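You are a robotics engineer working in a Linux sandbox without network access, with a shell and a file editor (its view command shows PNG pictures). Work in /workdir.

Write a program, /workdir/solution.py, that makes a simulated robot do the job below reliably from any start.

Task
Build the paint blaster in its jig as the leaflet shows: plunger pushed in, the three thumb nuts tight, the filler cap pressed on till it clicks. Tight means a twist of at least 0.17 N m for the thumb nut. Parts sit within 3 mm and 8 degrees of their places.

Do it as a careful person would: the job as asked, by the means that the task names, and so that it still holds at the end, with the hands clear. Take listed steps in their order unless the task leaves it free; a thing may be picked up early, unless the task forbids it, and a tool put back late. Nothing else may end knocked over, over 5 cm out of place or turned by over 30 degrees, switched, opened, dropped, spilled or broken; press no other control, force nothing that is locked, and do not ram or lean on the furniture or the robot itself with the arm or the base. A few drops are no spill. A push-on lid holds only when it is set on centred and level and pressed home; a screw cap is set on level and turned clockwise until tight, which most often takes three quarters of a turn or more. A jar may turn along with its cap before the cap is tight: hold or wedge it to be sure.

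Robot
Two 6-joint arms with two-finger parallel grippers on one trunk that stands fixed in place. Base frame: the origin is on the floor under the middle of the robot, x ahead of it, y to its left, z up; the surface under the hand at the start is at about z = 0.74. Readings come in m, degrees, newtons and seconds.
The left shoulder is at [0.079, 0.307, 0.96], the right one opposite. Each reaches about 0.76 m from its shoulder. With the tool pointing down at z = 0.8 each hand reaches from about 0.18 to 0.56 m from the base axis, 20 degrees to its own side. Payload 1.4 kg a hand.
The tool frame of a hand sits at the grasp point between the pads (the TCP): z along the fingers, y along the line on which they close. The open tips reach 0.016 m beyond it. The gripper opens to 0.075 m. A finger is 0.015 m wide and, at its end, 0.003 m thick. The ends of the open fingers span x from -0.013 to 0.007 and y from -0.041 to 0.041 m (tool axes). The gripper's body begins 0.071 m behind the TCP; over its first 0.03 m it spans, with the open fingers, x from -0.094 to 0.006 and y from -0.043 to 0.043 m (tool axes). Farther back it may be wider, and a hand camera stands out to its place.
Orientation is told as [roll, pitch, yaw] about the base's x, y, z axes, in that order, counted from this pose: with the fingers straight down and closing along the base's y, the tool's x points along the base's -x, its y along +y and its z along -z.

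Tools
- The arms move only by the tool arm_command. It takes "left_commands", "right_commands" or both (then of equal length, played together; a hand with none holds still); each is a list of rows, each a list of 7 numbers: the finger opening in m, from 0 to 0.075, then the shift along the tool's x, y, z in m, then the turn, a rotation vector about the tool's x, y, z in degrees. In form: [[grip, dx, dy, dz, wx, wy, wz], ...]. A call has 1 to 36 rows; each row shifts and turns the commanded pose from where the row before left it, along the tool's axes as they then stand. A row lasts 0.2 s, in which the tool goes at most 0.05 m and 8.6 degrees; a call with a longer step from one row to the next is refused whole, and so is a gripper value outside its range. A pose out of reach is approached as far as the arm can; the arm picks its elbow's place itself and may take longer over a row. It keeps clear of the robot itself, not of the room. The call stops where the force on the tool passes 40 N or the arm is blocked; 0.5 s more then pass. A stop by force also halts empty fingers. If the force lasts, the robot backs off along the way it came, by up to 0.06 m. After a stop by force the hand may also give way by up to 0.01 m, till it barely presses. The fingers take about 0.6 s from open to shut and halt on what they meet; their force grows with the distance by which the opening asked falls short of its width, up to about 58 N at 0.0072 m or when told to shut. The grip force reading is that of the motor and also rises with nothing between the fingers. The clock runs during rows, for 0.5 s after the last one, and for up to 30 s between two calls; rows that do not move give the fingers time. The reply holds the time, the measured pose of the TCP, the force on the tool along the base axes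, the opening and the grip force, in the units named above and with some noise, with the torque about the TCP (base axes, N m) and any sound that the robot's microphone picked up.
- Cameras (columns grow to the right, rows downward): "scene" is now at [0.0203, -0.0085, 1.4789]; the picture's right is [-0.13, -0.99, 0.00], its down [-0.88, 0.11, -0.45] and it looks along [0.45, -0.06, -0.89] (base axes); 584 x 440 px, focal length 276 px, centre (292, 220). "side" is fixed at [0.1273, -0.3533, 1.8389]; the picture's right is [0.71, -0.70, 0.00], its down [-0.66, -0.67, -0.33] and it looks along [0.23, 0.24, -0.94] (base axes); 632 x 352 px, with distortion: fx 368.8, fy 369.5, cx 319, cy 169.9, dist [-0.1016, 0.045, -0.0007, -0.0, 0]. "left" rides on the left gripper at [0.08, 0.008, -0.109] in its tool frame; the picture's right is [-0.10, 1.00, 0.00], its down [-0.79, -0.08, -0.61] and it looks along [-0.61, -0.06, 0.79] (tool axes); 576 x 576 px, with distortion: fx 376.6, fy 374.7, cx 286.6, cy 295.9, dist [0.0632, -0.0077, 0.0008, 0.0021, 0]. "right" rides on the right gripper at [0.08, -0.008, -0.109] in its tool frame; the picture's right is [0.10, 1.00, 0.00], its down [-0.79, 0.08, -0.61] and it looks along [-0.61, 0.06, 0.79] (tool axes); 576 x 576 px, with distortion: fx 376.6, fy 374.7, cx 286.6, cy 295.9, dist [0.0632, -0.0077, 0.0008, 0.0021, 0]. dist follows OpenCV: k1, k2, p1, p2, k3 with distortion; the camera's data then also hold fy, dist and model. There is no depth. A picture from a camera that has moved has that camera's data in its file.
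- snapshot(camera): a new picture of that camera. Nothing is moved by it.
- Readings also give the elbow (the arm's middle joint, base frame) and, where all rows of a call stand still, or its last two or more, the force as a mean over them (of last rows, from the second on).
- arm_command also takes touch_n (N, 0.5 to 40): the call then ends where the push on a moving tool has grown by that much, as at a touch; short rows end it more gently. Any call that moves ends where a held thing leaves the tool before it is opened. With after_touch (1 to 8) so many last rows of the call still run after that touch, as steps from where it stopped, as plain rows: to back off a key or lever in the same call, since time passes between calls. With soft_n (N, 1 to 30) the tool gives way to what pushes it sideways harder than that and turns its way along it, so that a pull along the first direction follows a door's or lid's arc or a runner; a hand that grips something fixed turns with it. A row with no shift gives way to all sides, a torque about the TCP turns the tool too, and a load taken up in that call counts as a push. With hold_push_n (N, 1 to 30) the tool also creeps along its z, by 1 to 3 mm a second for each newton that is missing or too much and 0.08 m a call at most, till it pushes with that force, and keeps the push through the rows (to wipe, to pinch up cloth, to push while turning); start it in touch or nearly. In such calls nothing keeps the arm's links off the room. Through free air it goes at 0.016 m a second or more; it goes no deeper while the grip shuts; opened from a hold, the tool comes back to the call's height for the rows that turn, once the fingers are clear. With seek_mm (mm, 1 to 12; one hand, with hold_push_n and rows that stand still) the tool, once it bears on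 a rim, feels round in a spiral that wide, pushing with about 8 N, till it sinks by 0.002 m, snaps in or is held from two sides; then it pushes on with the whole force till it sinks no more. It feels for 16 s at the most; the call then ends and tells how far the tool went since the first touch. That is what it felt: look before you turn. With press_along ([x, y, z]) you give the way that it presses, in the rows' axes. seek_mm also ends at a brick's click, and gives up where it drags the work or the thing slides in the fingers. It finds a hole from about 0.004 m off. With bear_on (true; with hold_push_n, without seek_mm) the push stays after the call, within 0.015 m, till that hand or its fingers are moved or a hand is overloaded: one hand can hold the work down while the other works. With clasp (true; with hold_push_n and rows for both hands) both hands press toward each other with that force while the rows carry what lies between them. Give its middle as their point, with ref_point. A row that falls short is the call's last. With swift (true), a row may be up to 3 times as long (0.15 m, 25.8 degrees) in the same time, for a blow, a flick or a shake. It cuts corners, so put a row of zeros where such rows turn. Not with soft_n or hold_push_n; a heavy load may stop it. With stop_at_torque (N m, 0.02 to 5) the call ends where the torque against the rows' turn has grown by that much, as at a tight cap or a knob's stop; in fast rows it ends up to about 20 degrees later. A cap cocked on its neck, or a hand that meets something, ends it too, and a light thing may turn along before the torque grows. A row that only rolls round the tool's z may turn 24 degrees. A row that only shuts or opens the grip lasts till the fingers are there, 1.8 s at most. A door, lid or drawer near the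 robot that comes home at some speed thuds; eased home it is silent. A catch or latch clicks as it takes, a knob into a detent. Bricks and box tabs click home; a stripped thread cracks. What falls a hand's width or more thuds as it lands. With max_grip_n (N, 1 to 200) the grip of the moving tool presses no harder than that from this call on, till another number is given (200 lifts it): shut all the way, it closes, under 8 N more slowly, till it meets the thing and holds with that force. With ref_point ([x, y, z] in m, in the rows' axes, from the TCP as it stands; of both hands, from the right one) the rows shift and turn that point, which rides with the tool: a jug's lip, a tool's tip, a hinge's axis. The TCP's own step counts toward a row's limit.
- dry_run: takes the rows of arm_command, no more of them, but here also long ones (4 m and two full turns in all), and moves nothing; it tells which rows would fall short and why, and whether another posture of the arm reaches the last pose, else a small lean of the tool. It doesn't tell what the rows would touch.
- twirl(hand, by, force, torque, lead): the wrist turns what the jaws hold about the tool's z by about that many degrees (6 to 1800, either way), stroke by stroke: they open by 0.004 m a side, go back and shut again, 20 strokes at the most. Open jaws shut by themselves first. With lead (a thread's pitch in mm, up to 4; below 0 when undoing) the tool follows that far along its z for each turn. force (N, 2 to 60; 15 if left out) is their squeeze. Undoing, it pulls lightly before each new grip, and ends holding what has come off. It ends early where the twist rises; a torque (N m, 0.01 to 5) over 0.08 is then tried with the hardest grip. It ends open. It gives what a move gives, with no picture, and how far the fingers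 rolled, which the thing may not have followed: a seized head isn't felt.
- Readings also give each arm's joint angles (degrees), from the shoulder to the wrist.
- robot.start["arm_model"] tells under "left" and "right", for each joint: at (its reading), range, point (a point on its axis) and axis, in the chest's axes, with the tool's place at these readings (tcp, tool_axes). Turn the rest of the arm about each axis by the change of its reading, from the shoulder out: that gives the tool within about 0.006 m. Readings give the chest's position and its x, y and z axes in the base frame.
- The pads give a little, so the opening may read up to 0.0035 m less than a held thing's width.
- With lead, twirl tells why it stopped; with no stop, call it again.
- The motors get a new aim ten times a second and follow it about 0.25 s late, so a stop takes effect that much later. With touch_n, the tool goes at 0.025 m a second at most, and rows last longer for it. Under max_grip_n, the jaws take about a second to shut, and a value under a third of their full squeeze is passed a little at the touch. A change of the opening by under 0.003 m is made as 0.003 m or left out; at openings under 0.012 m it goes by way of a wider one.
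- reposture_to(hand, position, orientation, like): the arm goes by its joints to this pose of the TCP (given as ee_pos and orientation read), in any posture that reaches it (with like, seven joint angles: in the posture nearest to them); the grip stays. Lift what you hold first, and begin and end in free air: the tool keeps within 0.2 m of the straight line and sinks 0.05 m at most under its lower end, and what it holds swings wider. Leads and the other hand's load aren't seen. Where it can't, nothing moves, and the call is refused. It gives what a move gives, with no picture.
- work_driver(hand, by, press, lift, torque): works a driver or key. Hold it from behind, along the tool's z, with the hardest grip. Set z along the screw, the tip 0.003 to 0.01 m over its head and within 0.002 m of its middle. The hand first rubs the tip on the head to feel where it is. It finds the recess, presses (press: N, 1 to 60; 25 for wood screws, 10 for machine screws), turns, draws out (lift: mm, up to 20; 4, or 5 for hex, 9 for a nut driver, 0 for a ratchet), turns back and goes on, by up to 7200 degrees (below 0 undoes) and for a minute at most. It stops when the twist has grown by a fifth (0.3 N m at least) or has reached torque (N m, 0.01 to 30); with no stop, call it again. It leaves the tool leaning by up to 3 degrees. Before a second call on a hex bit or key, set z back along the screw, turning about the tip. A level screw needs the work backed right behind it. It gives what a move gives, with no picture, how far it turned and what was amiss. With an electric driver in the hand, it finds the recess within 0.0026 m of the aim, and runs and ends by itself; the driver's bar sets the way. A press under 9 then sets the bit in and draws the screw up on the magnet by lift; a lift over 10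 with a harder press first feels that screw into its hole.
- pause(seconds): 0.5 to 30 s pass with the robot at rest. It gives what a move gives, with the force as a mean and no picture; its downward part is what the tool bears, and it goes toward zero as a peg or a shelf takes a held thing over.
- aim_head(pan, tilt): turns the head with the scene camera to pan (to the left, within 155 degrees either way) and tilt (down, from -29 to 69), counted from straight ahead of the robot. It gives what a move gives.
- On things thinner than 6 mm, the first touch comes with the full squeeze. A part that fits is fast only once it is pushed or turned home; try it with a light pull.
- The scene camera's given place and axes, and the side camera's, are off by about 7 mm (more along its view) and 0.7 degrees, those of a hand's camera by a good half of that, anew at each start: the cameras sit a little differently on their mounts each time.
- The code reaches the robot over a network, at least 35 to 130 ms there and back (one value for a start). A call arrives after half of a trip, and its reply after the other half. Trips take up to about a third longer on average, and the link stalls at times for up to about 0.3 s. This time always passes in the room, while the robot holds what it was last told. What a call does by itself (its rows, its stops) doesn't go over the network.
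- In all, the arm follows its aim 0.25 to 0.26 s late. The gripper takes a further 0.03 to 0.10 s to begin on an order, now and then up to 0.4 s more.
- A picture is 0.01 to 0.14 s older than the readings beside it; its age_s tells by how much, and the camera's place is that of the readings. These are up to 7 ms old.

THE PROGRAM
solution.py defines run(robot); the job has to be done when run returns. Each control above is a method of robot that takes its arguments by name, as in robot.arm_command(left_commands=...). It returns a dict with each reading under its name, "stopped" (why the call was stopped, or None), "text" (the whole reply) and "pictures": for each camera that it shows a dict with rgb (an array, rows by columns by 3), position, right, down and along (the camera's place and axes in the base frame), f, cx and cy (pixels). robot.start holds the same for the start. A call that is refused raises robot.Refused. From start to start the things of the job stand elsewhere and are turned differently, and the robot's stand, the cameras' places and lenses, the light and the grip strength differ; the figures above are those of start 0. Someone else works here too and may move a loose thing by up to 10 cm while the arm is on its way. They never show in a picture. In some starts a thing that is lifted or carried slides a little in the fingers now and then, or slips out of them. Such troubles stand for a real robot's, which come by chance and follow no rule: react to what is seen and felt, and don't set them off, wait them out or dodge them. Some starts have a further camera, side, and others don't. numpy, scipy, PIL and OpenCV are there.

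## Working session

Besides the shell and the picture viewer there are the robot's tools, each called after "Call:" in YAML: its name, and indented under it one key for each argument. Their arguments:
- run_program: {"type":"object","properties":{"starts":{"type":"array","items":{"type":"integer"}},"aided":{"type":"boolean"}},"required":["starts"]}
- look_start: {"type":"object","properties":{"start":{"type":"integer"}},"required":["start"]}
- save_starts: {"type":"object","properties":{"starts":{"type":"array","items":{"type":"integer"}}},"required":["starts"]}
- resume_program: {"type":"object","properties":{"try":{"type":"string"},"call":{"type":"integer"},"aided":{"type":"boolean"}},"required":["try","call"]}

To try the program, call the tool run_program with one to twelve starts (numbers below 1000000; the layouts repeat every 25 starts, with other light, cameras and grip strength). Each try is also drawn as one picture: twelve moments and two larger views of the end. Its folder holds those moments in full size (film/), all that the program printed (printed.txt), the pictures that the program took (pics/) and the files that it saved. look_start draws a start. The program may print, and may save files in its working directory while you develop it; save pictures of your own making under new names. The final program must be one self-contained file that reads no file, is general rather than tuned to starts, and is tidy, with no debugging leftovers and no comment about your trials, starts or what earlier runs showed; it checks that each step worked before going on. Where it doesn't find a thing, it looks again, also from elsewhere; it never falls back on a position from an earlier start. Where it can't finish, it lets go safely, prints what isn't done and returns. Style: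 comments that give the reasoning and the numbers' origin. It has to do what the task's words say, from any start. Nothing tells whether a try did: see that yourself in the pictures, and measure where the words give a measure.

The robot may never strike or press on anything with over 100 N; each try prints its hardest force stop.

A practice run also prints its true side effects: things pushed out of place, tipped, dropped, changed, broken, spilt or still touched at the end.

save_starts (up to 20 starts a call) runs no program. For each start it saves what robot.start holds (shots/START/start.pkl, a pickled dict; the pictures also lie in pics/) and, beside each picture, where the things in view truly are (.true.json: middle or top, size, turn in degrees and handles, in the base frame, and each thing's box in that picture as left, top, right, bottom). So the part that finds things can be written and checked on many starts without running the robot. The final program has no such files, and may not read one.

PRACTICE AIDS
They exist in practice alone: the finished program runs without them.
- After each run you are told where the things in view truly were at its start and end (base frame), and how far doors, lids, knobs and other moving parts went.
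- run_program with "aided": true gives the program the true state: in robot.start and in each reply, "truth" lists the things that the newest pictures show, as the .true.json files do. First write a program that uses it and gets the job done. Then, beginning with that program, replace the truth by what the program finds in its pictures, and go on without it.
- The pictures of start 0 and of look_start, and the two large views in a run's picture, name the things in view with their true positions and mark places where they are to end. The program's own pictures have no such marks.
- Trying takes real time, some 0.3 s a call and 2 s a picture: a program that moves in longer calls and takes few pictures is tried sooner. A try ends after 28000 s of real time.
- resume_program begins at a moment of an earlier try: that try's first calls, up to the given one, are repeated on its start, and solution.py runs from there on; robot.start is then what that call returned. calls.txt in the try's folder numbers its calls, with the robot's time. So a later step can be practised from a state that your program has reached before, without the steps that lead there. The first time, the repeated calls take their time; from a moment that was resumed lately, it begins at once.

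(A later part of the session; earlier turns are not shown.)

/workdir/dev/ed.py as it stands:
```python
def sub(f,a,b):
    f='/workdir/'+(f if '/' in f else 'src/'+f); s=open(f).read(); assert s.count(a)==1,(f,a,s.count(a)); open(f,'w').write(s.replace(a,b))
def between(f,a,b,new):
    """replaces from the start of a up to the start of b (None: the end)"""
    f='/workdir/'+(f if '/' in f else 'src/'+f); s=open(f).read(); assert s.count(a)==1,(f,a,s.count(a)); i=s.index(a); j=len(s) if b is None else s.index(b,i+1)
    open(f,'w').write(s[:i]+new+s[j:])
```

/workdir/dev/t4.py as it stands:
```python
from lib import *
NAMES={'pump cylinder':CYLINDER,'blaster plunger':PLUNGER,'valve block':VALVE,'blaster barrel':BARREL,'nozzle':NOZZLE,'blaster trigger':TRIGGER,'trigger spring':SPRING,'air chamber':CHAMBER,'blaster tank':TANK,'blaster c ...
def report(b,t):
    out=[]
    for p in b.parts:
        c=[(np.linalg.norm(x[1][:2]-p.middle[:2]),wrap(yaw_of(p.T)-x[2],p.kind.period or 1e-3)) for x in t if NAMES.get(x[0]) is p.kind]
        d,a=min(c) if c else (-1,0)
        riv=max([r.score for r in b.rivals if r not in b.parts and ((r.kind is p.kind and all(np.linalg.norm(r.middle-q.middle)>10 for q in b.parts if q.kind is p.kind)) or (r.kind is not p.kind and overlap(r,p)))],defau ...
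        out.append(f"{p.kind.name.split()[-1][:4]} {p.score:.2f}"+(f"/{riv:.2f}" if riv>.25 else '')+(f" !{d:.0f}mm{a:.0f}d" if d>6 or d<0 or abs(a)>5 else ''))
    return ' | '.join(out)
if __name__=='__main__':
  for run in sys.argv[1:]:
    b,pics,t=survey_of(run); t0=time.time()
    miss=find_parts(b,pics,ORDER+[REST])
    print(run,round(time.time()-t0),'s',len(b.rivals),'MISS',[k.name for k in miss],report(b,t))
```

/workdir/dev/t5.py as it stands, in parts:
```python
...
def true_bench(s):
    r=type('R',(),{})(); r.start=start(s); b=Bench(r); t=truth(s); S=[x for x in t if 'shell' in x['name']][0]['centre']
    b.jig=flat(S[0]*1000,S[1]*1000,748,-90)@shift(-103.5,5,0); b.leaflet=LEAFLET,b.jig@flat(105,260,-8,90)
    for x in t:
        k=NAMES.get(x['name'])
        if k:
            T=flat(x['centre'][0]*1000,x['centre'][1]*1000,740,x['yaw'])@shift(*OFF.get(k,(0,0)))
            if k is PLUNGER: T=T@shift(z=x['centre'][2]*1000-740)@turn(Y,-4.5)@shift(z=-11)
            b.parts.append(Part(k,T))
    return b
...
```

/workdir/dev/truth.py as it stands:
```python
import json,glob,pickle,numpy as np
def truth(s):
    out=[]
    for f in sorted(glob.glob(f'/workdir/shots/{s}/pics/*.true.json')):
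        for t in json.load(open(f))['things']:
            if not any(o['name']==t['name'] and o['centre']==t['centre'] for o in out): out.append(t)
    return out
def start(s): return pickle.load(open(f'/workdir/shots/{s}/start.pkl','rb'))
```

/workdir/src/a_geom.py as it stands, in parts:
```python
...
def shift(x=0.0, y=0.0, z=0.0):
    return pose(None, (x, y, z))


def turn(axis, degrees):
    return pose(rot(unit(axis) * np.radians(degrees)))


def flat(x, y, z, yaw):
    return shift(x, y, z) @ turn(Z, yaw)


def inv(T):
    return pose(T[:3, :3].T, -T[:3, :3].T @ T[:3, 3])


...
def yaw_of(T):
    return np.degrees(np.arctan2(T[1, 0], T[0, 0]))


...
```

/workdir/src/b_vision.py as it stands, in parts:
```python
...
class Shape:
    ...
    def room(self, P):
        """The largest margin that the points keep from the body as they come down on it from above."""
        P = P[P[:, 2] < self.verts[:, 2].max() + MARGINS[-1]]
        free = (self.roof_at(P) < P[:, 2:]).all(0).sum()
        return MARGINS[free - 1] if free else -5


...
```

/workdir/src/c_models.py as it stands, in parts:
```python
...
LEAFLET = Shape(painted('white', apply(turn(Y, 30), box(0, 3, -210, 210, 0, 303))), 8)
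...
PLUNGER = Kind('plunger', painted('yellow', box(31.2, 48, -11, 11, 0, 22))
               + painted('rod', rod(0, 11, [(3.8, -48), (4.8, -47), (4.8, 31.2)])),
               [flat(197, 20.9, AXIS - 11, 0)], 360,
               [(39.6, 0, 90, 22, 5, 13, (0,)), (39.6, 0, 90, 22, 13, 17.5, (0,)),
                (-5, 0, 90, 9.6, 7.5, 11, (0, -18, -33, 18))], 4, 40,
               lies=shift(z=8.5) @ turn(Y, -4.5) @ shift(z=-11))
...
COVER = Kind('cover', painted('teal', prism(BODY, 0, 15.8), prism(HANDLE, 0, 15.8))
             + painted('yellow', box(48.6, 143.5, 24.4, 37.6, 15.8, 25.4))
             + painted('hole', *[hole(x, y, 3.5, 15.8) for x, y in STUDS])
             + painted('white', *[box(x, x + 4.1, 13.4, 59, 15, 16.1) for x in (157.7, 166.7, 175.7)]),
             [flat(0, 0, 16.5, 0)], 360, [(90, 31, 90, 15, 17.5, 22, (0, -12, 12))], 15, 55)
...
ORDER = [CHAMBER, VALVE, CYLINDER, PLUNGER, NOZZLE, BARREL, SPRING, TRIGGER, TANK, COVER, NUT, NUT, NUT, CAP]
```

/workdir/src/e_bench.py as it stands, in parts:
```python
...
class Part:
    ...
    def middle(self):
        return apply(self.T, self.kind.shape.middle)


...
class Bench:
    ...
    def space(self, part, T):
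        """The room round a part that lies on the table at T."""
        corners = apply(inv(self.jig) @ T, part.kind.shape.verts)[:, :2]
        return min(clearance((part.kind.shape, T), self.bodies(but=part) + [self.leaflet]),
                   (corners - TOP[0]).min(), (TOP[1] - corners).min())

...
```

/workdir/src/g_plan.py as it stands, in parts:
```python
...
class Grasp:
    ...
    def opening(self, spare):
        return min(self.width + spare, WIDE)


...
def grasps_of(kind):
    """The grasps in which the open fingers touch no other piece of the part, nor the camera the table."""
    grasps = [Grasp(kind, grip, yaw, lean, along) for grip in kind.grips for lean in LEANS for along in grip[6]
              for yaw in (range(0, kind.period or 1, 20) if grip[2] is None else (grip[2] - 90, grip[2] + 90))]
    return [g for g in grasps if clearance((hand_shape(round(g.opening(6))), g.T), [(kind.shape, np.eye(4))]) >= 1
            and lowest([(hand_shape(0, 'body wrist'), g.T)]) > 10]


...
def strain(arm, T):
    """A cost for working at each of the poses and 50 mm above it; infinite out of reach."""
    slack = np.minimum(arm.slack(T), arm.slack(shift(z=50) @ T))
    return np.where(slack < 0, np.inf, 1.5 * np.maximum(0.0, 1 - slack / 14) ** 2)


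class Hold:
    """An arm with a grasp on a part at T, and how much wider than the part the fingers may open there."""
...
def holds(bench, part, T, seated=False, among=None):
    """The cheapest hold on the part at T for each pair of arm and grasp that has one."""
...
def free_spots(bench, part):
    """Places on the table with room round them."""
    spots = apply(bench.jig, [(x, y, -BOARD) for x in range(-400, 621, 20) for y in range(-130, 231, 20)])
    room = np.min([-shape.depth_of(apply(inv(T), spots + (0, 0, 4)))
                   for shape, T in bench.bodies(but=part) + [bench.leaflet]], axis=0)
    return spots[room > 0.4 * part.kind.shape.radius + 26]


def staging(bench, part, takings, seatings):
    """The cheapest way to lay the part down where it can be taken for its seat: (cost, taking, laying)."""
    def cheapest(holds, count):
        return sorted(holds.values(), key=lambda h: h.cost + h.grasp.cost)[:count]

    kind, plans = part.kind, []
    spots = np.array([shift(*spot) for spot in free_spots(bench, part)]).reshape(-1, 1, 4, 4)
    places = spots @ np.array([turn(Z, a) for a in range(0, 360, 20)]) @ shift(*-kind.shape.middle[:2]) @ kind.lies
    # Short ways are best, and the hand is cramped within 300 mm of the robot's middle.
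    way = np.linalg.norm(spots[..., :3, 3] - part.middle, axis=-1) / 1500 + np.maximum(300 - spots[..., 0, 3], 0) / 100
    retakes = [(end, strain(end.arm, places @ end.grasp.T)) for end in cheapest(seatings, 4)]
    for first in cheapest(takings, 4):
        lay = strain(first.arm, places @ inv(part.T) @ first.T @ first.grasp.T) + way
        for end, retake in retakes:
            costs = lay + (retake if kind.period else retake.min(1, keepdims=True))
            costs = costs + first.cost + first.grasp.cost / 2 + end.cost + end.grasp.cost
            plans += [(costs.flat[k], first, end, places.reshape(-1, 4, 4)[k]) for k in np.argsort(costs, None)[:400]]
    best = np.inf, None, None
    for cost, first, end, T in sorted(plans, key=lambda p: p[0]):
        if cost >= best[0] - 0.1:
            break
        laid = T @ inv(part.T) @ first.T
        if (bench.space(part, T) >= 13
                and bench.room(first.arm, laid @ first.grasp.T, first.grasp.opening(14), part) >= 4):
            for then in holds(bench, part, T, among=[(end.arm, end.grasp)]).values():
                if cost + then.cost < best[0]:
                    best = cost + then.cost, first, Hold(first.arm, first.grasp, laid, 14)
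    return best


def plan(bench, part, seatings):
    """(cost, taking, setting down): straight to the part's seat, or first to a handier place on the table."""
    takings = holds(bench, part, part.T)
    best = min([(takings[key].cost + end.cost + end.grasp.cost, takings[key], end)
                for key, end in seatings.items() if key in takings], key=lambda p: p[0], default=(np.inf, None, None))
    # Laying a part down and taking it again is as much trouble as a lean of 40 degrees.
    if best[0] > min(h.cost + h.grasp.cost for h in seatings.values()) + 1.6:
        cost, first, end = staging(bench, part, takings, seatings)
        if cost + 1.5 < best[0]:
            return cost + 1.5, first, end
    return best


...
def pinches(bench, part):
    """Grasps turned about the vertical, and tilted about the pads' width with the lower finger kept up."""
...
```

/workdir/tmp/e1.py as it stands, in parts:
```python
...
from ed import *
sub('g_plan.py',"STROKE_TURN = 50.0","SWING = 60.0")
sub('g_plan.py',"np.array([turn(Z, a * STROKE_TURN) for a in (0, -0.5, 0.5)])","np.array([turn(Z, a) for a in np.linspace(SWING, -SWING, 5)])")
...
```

```bash
cd /workdir/dev; cat > /workdir/tmp/q.py <<'EOF'
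import sys; sys.path.insert(0,'/workdir/dev')
from t5 import *
def upto(s,kind):
    b=true_bench(s)
    for i,k in enumerate(ORDER):
        p=next((p for p in b.parts if p.kind is k and not p.seated),None)
        if k is kind: return b,p
        p.T=b.jig@k.seats[0]; p.seated=True
def d(h): return f"{h.arm.name[0]}{h.grasp.lean}w{h.grasp.width:.0f}z{h.grasp.pivot[2,3]:.0f}y{yaw_of(h.grasp.pivot):.0f}:{h.cost:.1f}"
for s,k in ((1,PLUNGER),(2,PLUNGER),(11,PLUNGER),(18,PLUNGER),(7,PLUNGER),(1,COVER)):
    b,p=upto(s,k); se=holds(b,p,b.jig@k.seats[0],True); ta=holds(b,p,p.T)
    print(s,b.jig[:2,3],p.middle,yaw_of(p.T),len(free_spots(b,p))); print('  seat',[d(h) for h in sorted(se.values(),key=lambda h:h.cost+h.grasp.cost)[:8]]); print('  take',[d(h) for h in sorted(ta.values(),key=lambda h:h.cost+h.grasp.cost)[:8]])
b,p=upto(7,PLUNGER); print([(q.kind.name,q.middle.round()) for q in b.parts if not q.seated],b.leaflet[1][:2,3],len(pinches(b,p)),b.space(p,p.T))
EOF
python /workdir/tmp/q.py
```

```text
1 [380.   19.5] [512. 405. 749.] -14.0 295
  seat ['r0w22z5y0:0.0', 'r10w22z5y180:0.0', 'r10w22z5y0:0.1', 'r-12w22z5y0:0.0', 'r20w22z5y180:0.0', 'r0w22z13y0:0.0', 'r10w22z13y180:0.0', 'r10w22z13y0:0.1']
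  take ['l10w22z5y0:0.0', 'l20w22z5y0:0.0', 'l10w22z13y0:0.0', 'l28w22z5y0:0.0', 'l20w22z13y0:0.0', 'l0w10z8y0:0.0', 'l10w10z8y0:0.0', 'l35w22z5y0:0.0']
2 [480.   69.5] [594. 433. 750.] -95.0 368
  seat ['r0w22z5y0:0.1', 'r10w22z5y180:0.0', 'r-12w22z5y0:0.0', 'r20w22z5y180:0.0', 'r10w22z5y0:0.3', 'r0w22z13y0:0.0', 'r10w22z13y180:0.0', 'r0w22z13y180:0.2']
  take ['l-24w22z5y0:1.2', 'l-24w22z13y0:1.4', 'l46w22z5y180:0.8', 'l41w22z5y180:1.3', 'l46w22z13y180:1.0', 'l46w10z8y180:1.0', 'l46w10z8y180:0.8', 'l46w10z8y180:1.2']
11 [430.  119.5] [504. 224. 749.] 93.0 272
  seat ['r10w22z5y180:0.0', 'r20w22z5y180:0.0', 'r10w22z13y180:0.0', 'r-12w22z5y0:0.4', 'r0w22z13y180:0.2', 'r28w22z5y180:0.0', 'r20w22z13y180:0.0', 'r0w22z5y0:0.9']
  take ['l0w22z5y0:0.0', 'l0w22z5y180:0.0', 'l10w22z5y0:0.0', 'l10w22z5y180:0.0', 'l-12w22z5y0:0.0', 'l-12w22z5y180:0.0', 'l20w22z5y180:0.0', 'l0w22z13y0:0.0']
18 [480.   69.5] [550. 383. 749.] 103.0 259
  seat ['r0w22z5y0:0.1', 'r10w22z5y180:0.0', 'r-12w22z5y0:0.0', 'r20w22z5y180:0.0', 'r10w22z5y0:0.3', 'r0w22z13y0:0.0', 'r10w22z13y180:0.0', 'r0w22z13y180:0.2']
  take ['l0w22z5y0:0.0', 'l0w22z5y180:0.0', 'l10w22z5y0:0.0', 'l10w22z5y180:0.0', 'l-12w22z5y0:0.0', 'l-12w22z5y180:0.0', 'l20w22z5y180:0.0', 'l20w22z5y0:0.0']
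7 [430.   69.5] [737. 169. 749.] 164.0 330
  seat ['r10w22z5y180:0.0', 'r0w22z5y0:0.1', 'r-12w22z5y0:0.0', 'r20w22z5y180:0.0', 'r10w22z13y180:0.0', 'r0w22z13y0:0.1', 'r10w22z5y0:0.6', 'r0w22z13y180:0.2']
  take []
1 [380.   19.5] [303.15 195.85 752.7 ] 91.0 233
  seat ['r0w15z18y180:0.0', 'r10w15z18y180:0.0', 'r0w15z18y180:0.0', 'r0w15z18y180:0.0', 'l20w15z18y0:0.0', 'r20w15z18y180:0.0', 'r10w15z18y180:0.0', 'r10w15z18y180:0.0']
  take ['l0w15z18y180:0.0', 'l10w15z18y180:0.0', 'l0w15z18y180:0.0', 'l0w15z18y180:0.0', 'l-12w15z18y180:0.0', 'l20w15z18y180:0.0', 'r20w15z18y0:0.0', 'l10w15z18y180:0.0']
[('plunger', array([737., 169., 749.])), ('barrel', array([ 397., -409.,  748.])), ('nozzle', array([ 348., -260.,  749.])), ('trigger', array([ 290., -260.,  746.])), ('spring', array([330., 128., 746.])), ('tank', array([567., 185., 761.])), ('cover', array([372., 295., 753.])), ('filler cap', array([ 288., -443.,  746.])), ('thumb nut', array([ 430., -486.,  746.])), ('thumb nut', array([ 624., -223.,  746.])), ('thumb nut', array([ 376., -489.,  746.]))] [690.  -35.5] 0 -5
```

```bash
cd /workdir/dev; python - <<'EOF'
from ed import *
between('g_plan.py',"def staging(","def plan(",'''def staging(bench, part, takings, seatings):
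    """The cheapest way to lay the part down where it can be taken for its seat: (cost, taking, laying)."""
    def various(holds):
        """The cheapest of each arm, lean and direction."""
        ranked = sorted(holds, key=lambda h: -h.cost - h.grasp.cost)
        best = {(h.arm, *np.round(h.grasp.T[:3, :3], 2).flat): h for h in ranked}
        return sorted(best.values(), key=lambda h: h.cost + h.grasp.cost)[:40]

    kind, firsts, ends = part.kind, various(takings.values()), various(seatings.values())
    if not firsts:
        return np.inf, None, None
    # The arm that seats the part may also take it in another way and turn it once more.
    ends += [h for h in various([Hold(ends[0].arm, g, None, 0, ends[0].cost + ends[0].grasp.cost + 1.5)
                                 for g in grasps_of(kind)]) if h.arm not in [f.arm for f in firsts[:1]]]
    spots = np.array([shift(*spot) for spot in free_spots(bench, part)]).reshape(-1, 1, 4, 4)
    places = spots @ np.array([turn(Z, a) for a in range(0, 360, 20)]) @ shift(*-kind.shape.middle[:2]) @ kind.lies
    lay = np.dstack([strain(h.arm, places @ inv(part.T) @ h.T @ h.grasp.T) + h.cost + h.grasp.cost / 2 for h in firsts])
    retake = np.dstack([strain(h.arm, places @ h.grasp.T) + h.cost + h.grasp.cost for h in ends])
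    retake = retake if kind.period else retake.min(1, keepdims=True).repeat(places.shape[1], 1)
    # Short ways are best, and the hand is cramped within 300 mm of the robot's middle.
    way = np.linalg.norm(spots[..., :3, 3] - part.middle, axis=-1) / 1500 + np.maximum(300 - spots[..., 0, 3], 0) / 100
    costs, best = way + lay.min(2) + retake.min(2), (np.inf, None, None)
    for k in zip(*np.unravel_index(np.argsort(costs, None)[:1500], costs.shape)):
        if costs[k] >= best[0] - 0.1:
            break
        first, end = firsts[lay[k].argmin()], ends[retake[k].argmin()]
        laid = places[k] @ inv(part.T) @ first.T
        if (bench.space(part, places[k]) >= 13
                and bench.room(first.arm, laid @ first.grasp.T, first.grasp.opening(14), part) >= 4):
            for then in holds(bench, part, places[k], among=[(end.arm, end.grasp)]).values():
                if costs[k] + then.cost / 2 < best[0]:
                    best = costs[k] + then.cost / 2, first, Hold(first.arm, first.grasp, laid, 14)
    return best


''')
sub('g_plan.py',"""    ends += [h for h in various([Hold(ends[0].arm, g, None, 0, ends[0].cost + ends[0].grasp.cost + 1.5)
                                 for g in grasps_of(kind)]) if h.arm not in [f.arm for f in firsts[:1]]]
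""","""    if ends[0].arm is not firsts[0].arm:
        ends += various([Hold(ends[0].arm, g, None, 0, ends[0].cost + ends[0].grasp.cost + 1.5) for g in grasps_of(kind)])
""")
sub('dev/t5.py',"    for x in t:\n","    for x in t:\n        if 'leaflet' in x['name']: b.leaflet=LEAFLET,flat(x['centre'][0]*1000,x['centre'][1]*1000,740,x['yaw']+90)@shift(-77)\n")
EOF
python - <<'EOF'
import sys; sys.path.insert(0,'/workdir/dev')
from truth import *
print([(s,x['centre'],x['yaw']) for s in range(25) for x in truth(s) if 'leaflet' in x['name']])
EOF
export OMP_NUM_THREADS=1 OPENBLAS_NUM_THREADS=1; (python t5.py "range(0,13)" > ../tmp/t5a 2>&1 & python t5.py "range(13,25)" > ../tmp/t5b 2>&1; wait); cat ../tmp/t5a ../tmp/t5b
```

```text
[]
0 8 cha:R28 blo:R10 cyl:R20>R0 plu:L28>R10 noz:R0 bar:R0 spr:R41 tri:R41>R0 tan:L41 cov:L28 nut:L20 nut:R0 nut:R0 cap:R20
1 10 cha:R0 blo:R10 cyl:R-12 plu:L10>R28 noz:R-24>R0 bar:R0 spr:L10 tri:P(210,60,0)6>R10 tan:R46 cov:L0>L20 nut:R10 nut:R0 nut:R0 cap:R0
2 8 cha:R20 blo:R28 cyl:R46(1.4)>R10 plu:L-24>R41 noz:R10 bar:R20 spr:L20 tri:R20 tan:L28>L41 cov:L0>L35 nut:L28 nut:R10 nut:L20 cap:R28
3 9 cha:L35 blo:R28>L20 cyl:R41 plu:H(210,60,0)30>P(330,30,50)64>L46>R20 noz:L28 bar:R0>L20 spr:L10 tri:R20>L0 tan:L46 cov:L10 nut:L10 nut:L28 nut:L28 cap:L28
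4 10 cha:R20 blo:R0>R20 cyl:P(0,0,-50)49>R35 plu:L0>R20 noz:R35>R10 bar:R10 spr:L35>L10 tri:R46>R20 tan:L28 cov:L10 nut:R0>L10 nut:R10 nut:R20 cap:R28
5 11 cha:R10 blo:R10 cyl:P(120,30,0)9>R0 plu:L35 noz:R-24>R0 bar:R0 spr:L28 tri:R-24>R10 tan:L20 cov:L0 nut:L35 nut:R0 nut:R20 cap:R20
6 8 cha:R35 blo:R20 cyl:R0 plu:L28>R10 noz:R0 bar:R0 spr:L35>L10 tri:R10 tan:L41 cov:L20 nut:L10 nut:R0 nut:R10 cap:R20
7 29 cha:R28 blo:R46 cyl:R0>R0 plu:FAIL the pl noz:R0>R0 bar:R0 spr:L10 tri:R0 tan:L-12>R20 cov:L0>L20 nut:R0>L10 nut:R0 nut:R28 cap:R20
8 9 cha:R28 blo:R20 cyl:P(180,100,50)89>R28>R0 plu:L10>R20 noz:R0 bar:R10 spr:L46 tri:R20 tan:L28>L28 cov:L10 nut:L10 nut:R10 nut:R20 cap:R28
9 12 cha:R0 blo:R10 cyl:R28>R0 plu:P(180,100,25)23>L0>R20 noz:R0>R0 bar:R0 spr:L10 tri:R-24>R0 tan:L35 cov:L20 nut:R10 nut:R0 nut:R0 cap:R-24
10 20 cha:R28 blo:R20 cyl:R0>R0 plu:L35>R10 noz:R-12>R0 bar:R0>R10 spr:L10 tri:R0>L10 tan:L10 cov:L0 nut:L28 nut:R0 nut:L-24 cap:R28
11 8 cha:R20 blo:R20 cyl:R41 plu:L41>R10 noz:R10 bar:P(150,100,0)62>R10 spr:L28 tri:R20 tan:L41 cov:L10 nut:L20 nut:R10 nut:R20 cap:R28
12 9 cha:R10>L20 blo:R0>L20 cyl:R35 plu:P(240,60,50)79>L35>R20 noz:R0>R28 bar:R0>L20 spr:P(180,60,-50)8>L28 tri:L41(1.6) tan:L35 cov:L10 nut:L28 nut:L35 nut:R0>L0 cap:H(240,100,0)44>R46
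13 9 cha:L-12 blo:R28 cyl:R0 plu:L20 noz:R0 bar:R-24>R10 spr:L10 tri:R20 tan:L20 cov:L-24 nut:L10 nut:R0 nut:L28>L0 cap:L28
14 7 cha:L20 blo:R35 cyl:R20>R20 plu:P(180,100,25)58>L35>R28 noz:R20 bar:R28 spr:P(120,60,25)40>L35 tri:R46>L10 tan:L20>L41 cov:L28 nut:L20 nut:R20 nut:R35 cap:R35
15 23 cha:R10 blo:R10 cyl:R10>R0 plu:L28>R10 noz:R0>R0 bar:R0 spr:L10 tri:R20 tan:L-24 cov:L0>L0 nut:R35 nut:R-24>R0 nut:L-24(1.4) cap:R35
16 6 cha:R20 blo:R46>R20 cyl:R10 plu:L35>R0 noz:R41>R10 bar:R46 spr:L20 tri:R20 tan:L46 cov:L35 nut:L28 nut:R10 nut:R20 cap:R28
17 8 cha:R28 blo:L0 cyl:R20 plu:L35 noz:R0>R10 bar:R41 spr:L10 tri:L35>L0 tan:L41 cov:L0 nut:L0 nut:R10 nut:R41 cap:R35
18 8 cha:R20 blo:R20 cyl:R10>R10 plu:L10>R46 noz:R10 bar:R35 spr:L41 tri:R20 tan:H(270,30,0)12>H(270,60,0)10>R46 cov:L28(1.5) nut:L28 nut:R10 nut:R20 cap:R28
19 8 cha:L28 blo:L28 cyl:R41>L20 plu:P(210,100,25)53>L35 noz:R20 bar:R0>L0 spr:L10 tri:L0 tan:L20 cov:L0 nut:L0 nut:R20 nut:L35 cap:L20
20 9 cha:R35 blo:R41 cyl:P(90,30,50)47>L28 plu:P(180,100,0)44>L28>R10 noz:R0>L20 bar:R35 spr:L10 tri:R35>L0 tan:L20 cov:L-12 nut:L35 nut:R20 nut:L35 cap:L28
21 10 cha:L0 blo:R28 cyl:R20>R10 plu:L10>R10 noz:R-12>R10 bar:R20 spr:L28>L10 tri:R41>L0 tan:L41 cov:L0 nut:L0 nut:R10 nut:R41 cap:R35
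22 10 cha:R41>L0 blo:R0>L20 cyl:H(180,100,0)51>R35 plu:L46>R20 noz:P(120,30,-25)26>P(90,100,0)1>L35 bar:R10>L20 spr:L10 tri:L0>L0 tan:L41>L35 cov:L0 nut:L20 nut:L28 nut:R0>L0 cap:R46
23 10 cha:R20 blo:R28>R10 cyl:R28 plu:P(150,60,0)45>L0>R28 noz:R10>R0 bar:R0 spr:L10 tri:R10 tan:H(180,100,0)41>L35 cov:L0>L20 nut:L10 nut:R0 nut:R10 cap:R28
24 9 cha:R10 blo:R10 cyl:R-12(1.7) plu:L46>R10 noz:R0 bar:R0 spr:L28(1.9) tri:L10 tan:R41>R20 cov:L0>L20 nut:L10 nut:R0 nut:R10 cap:R20
```

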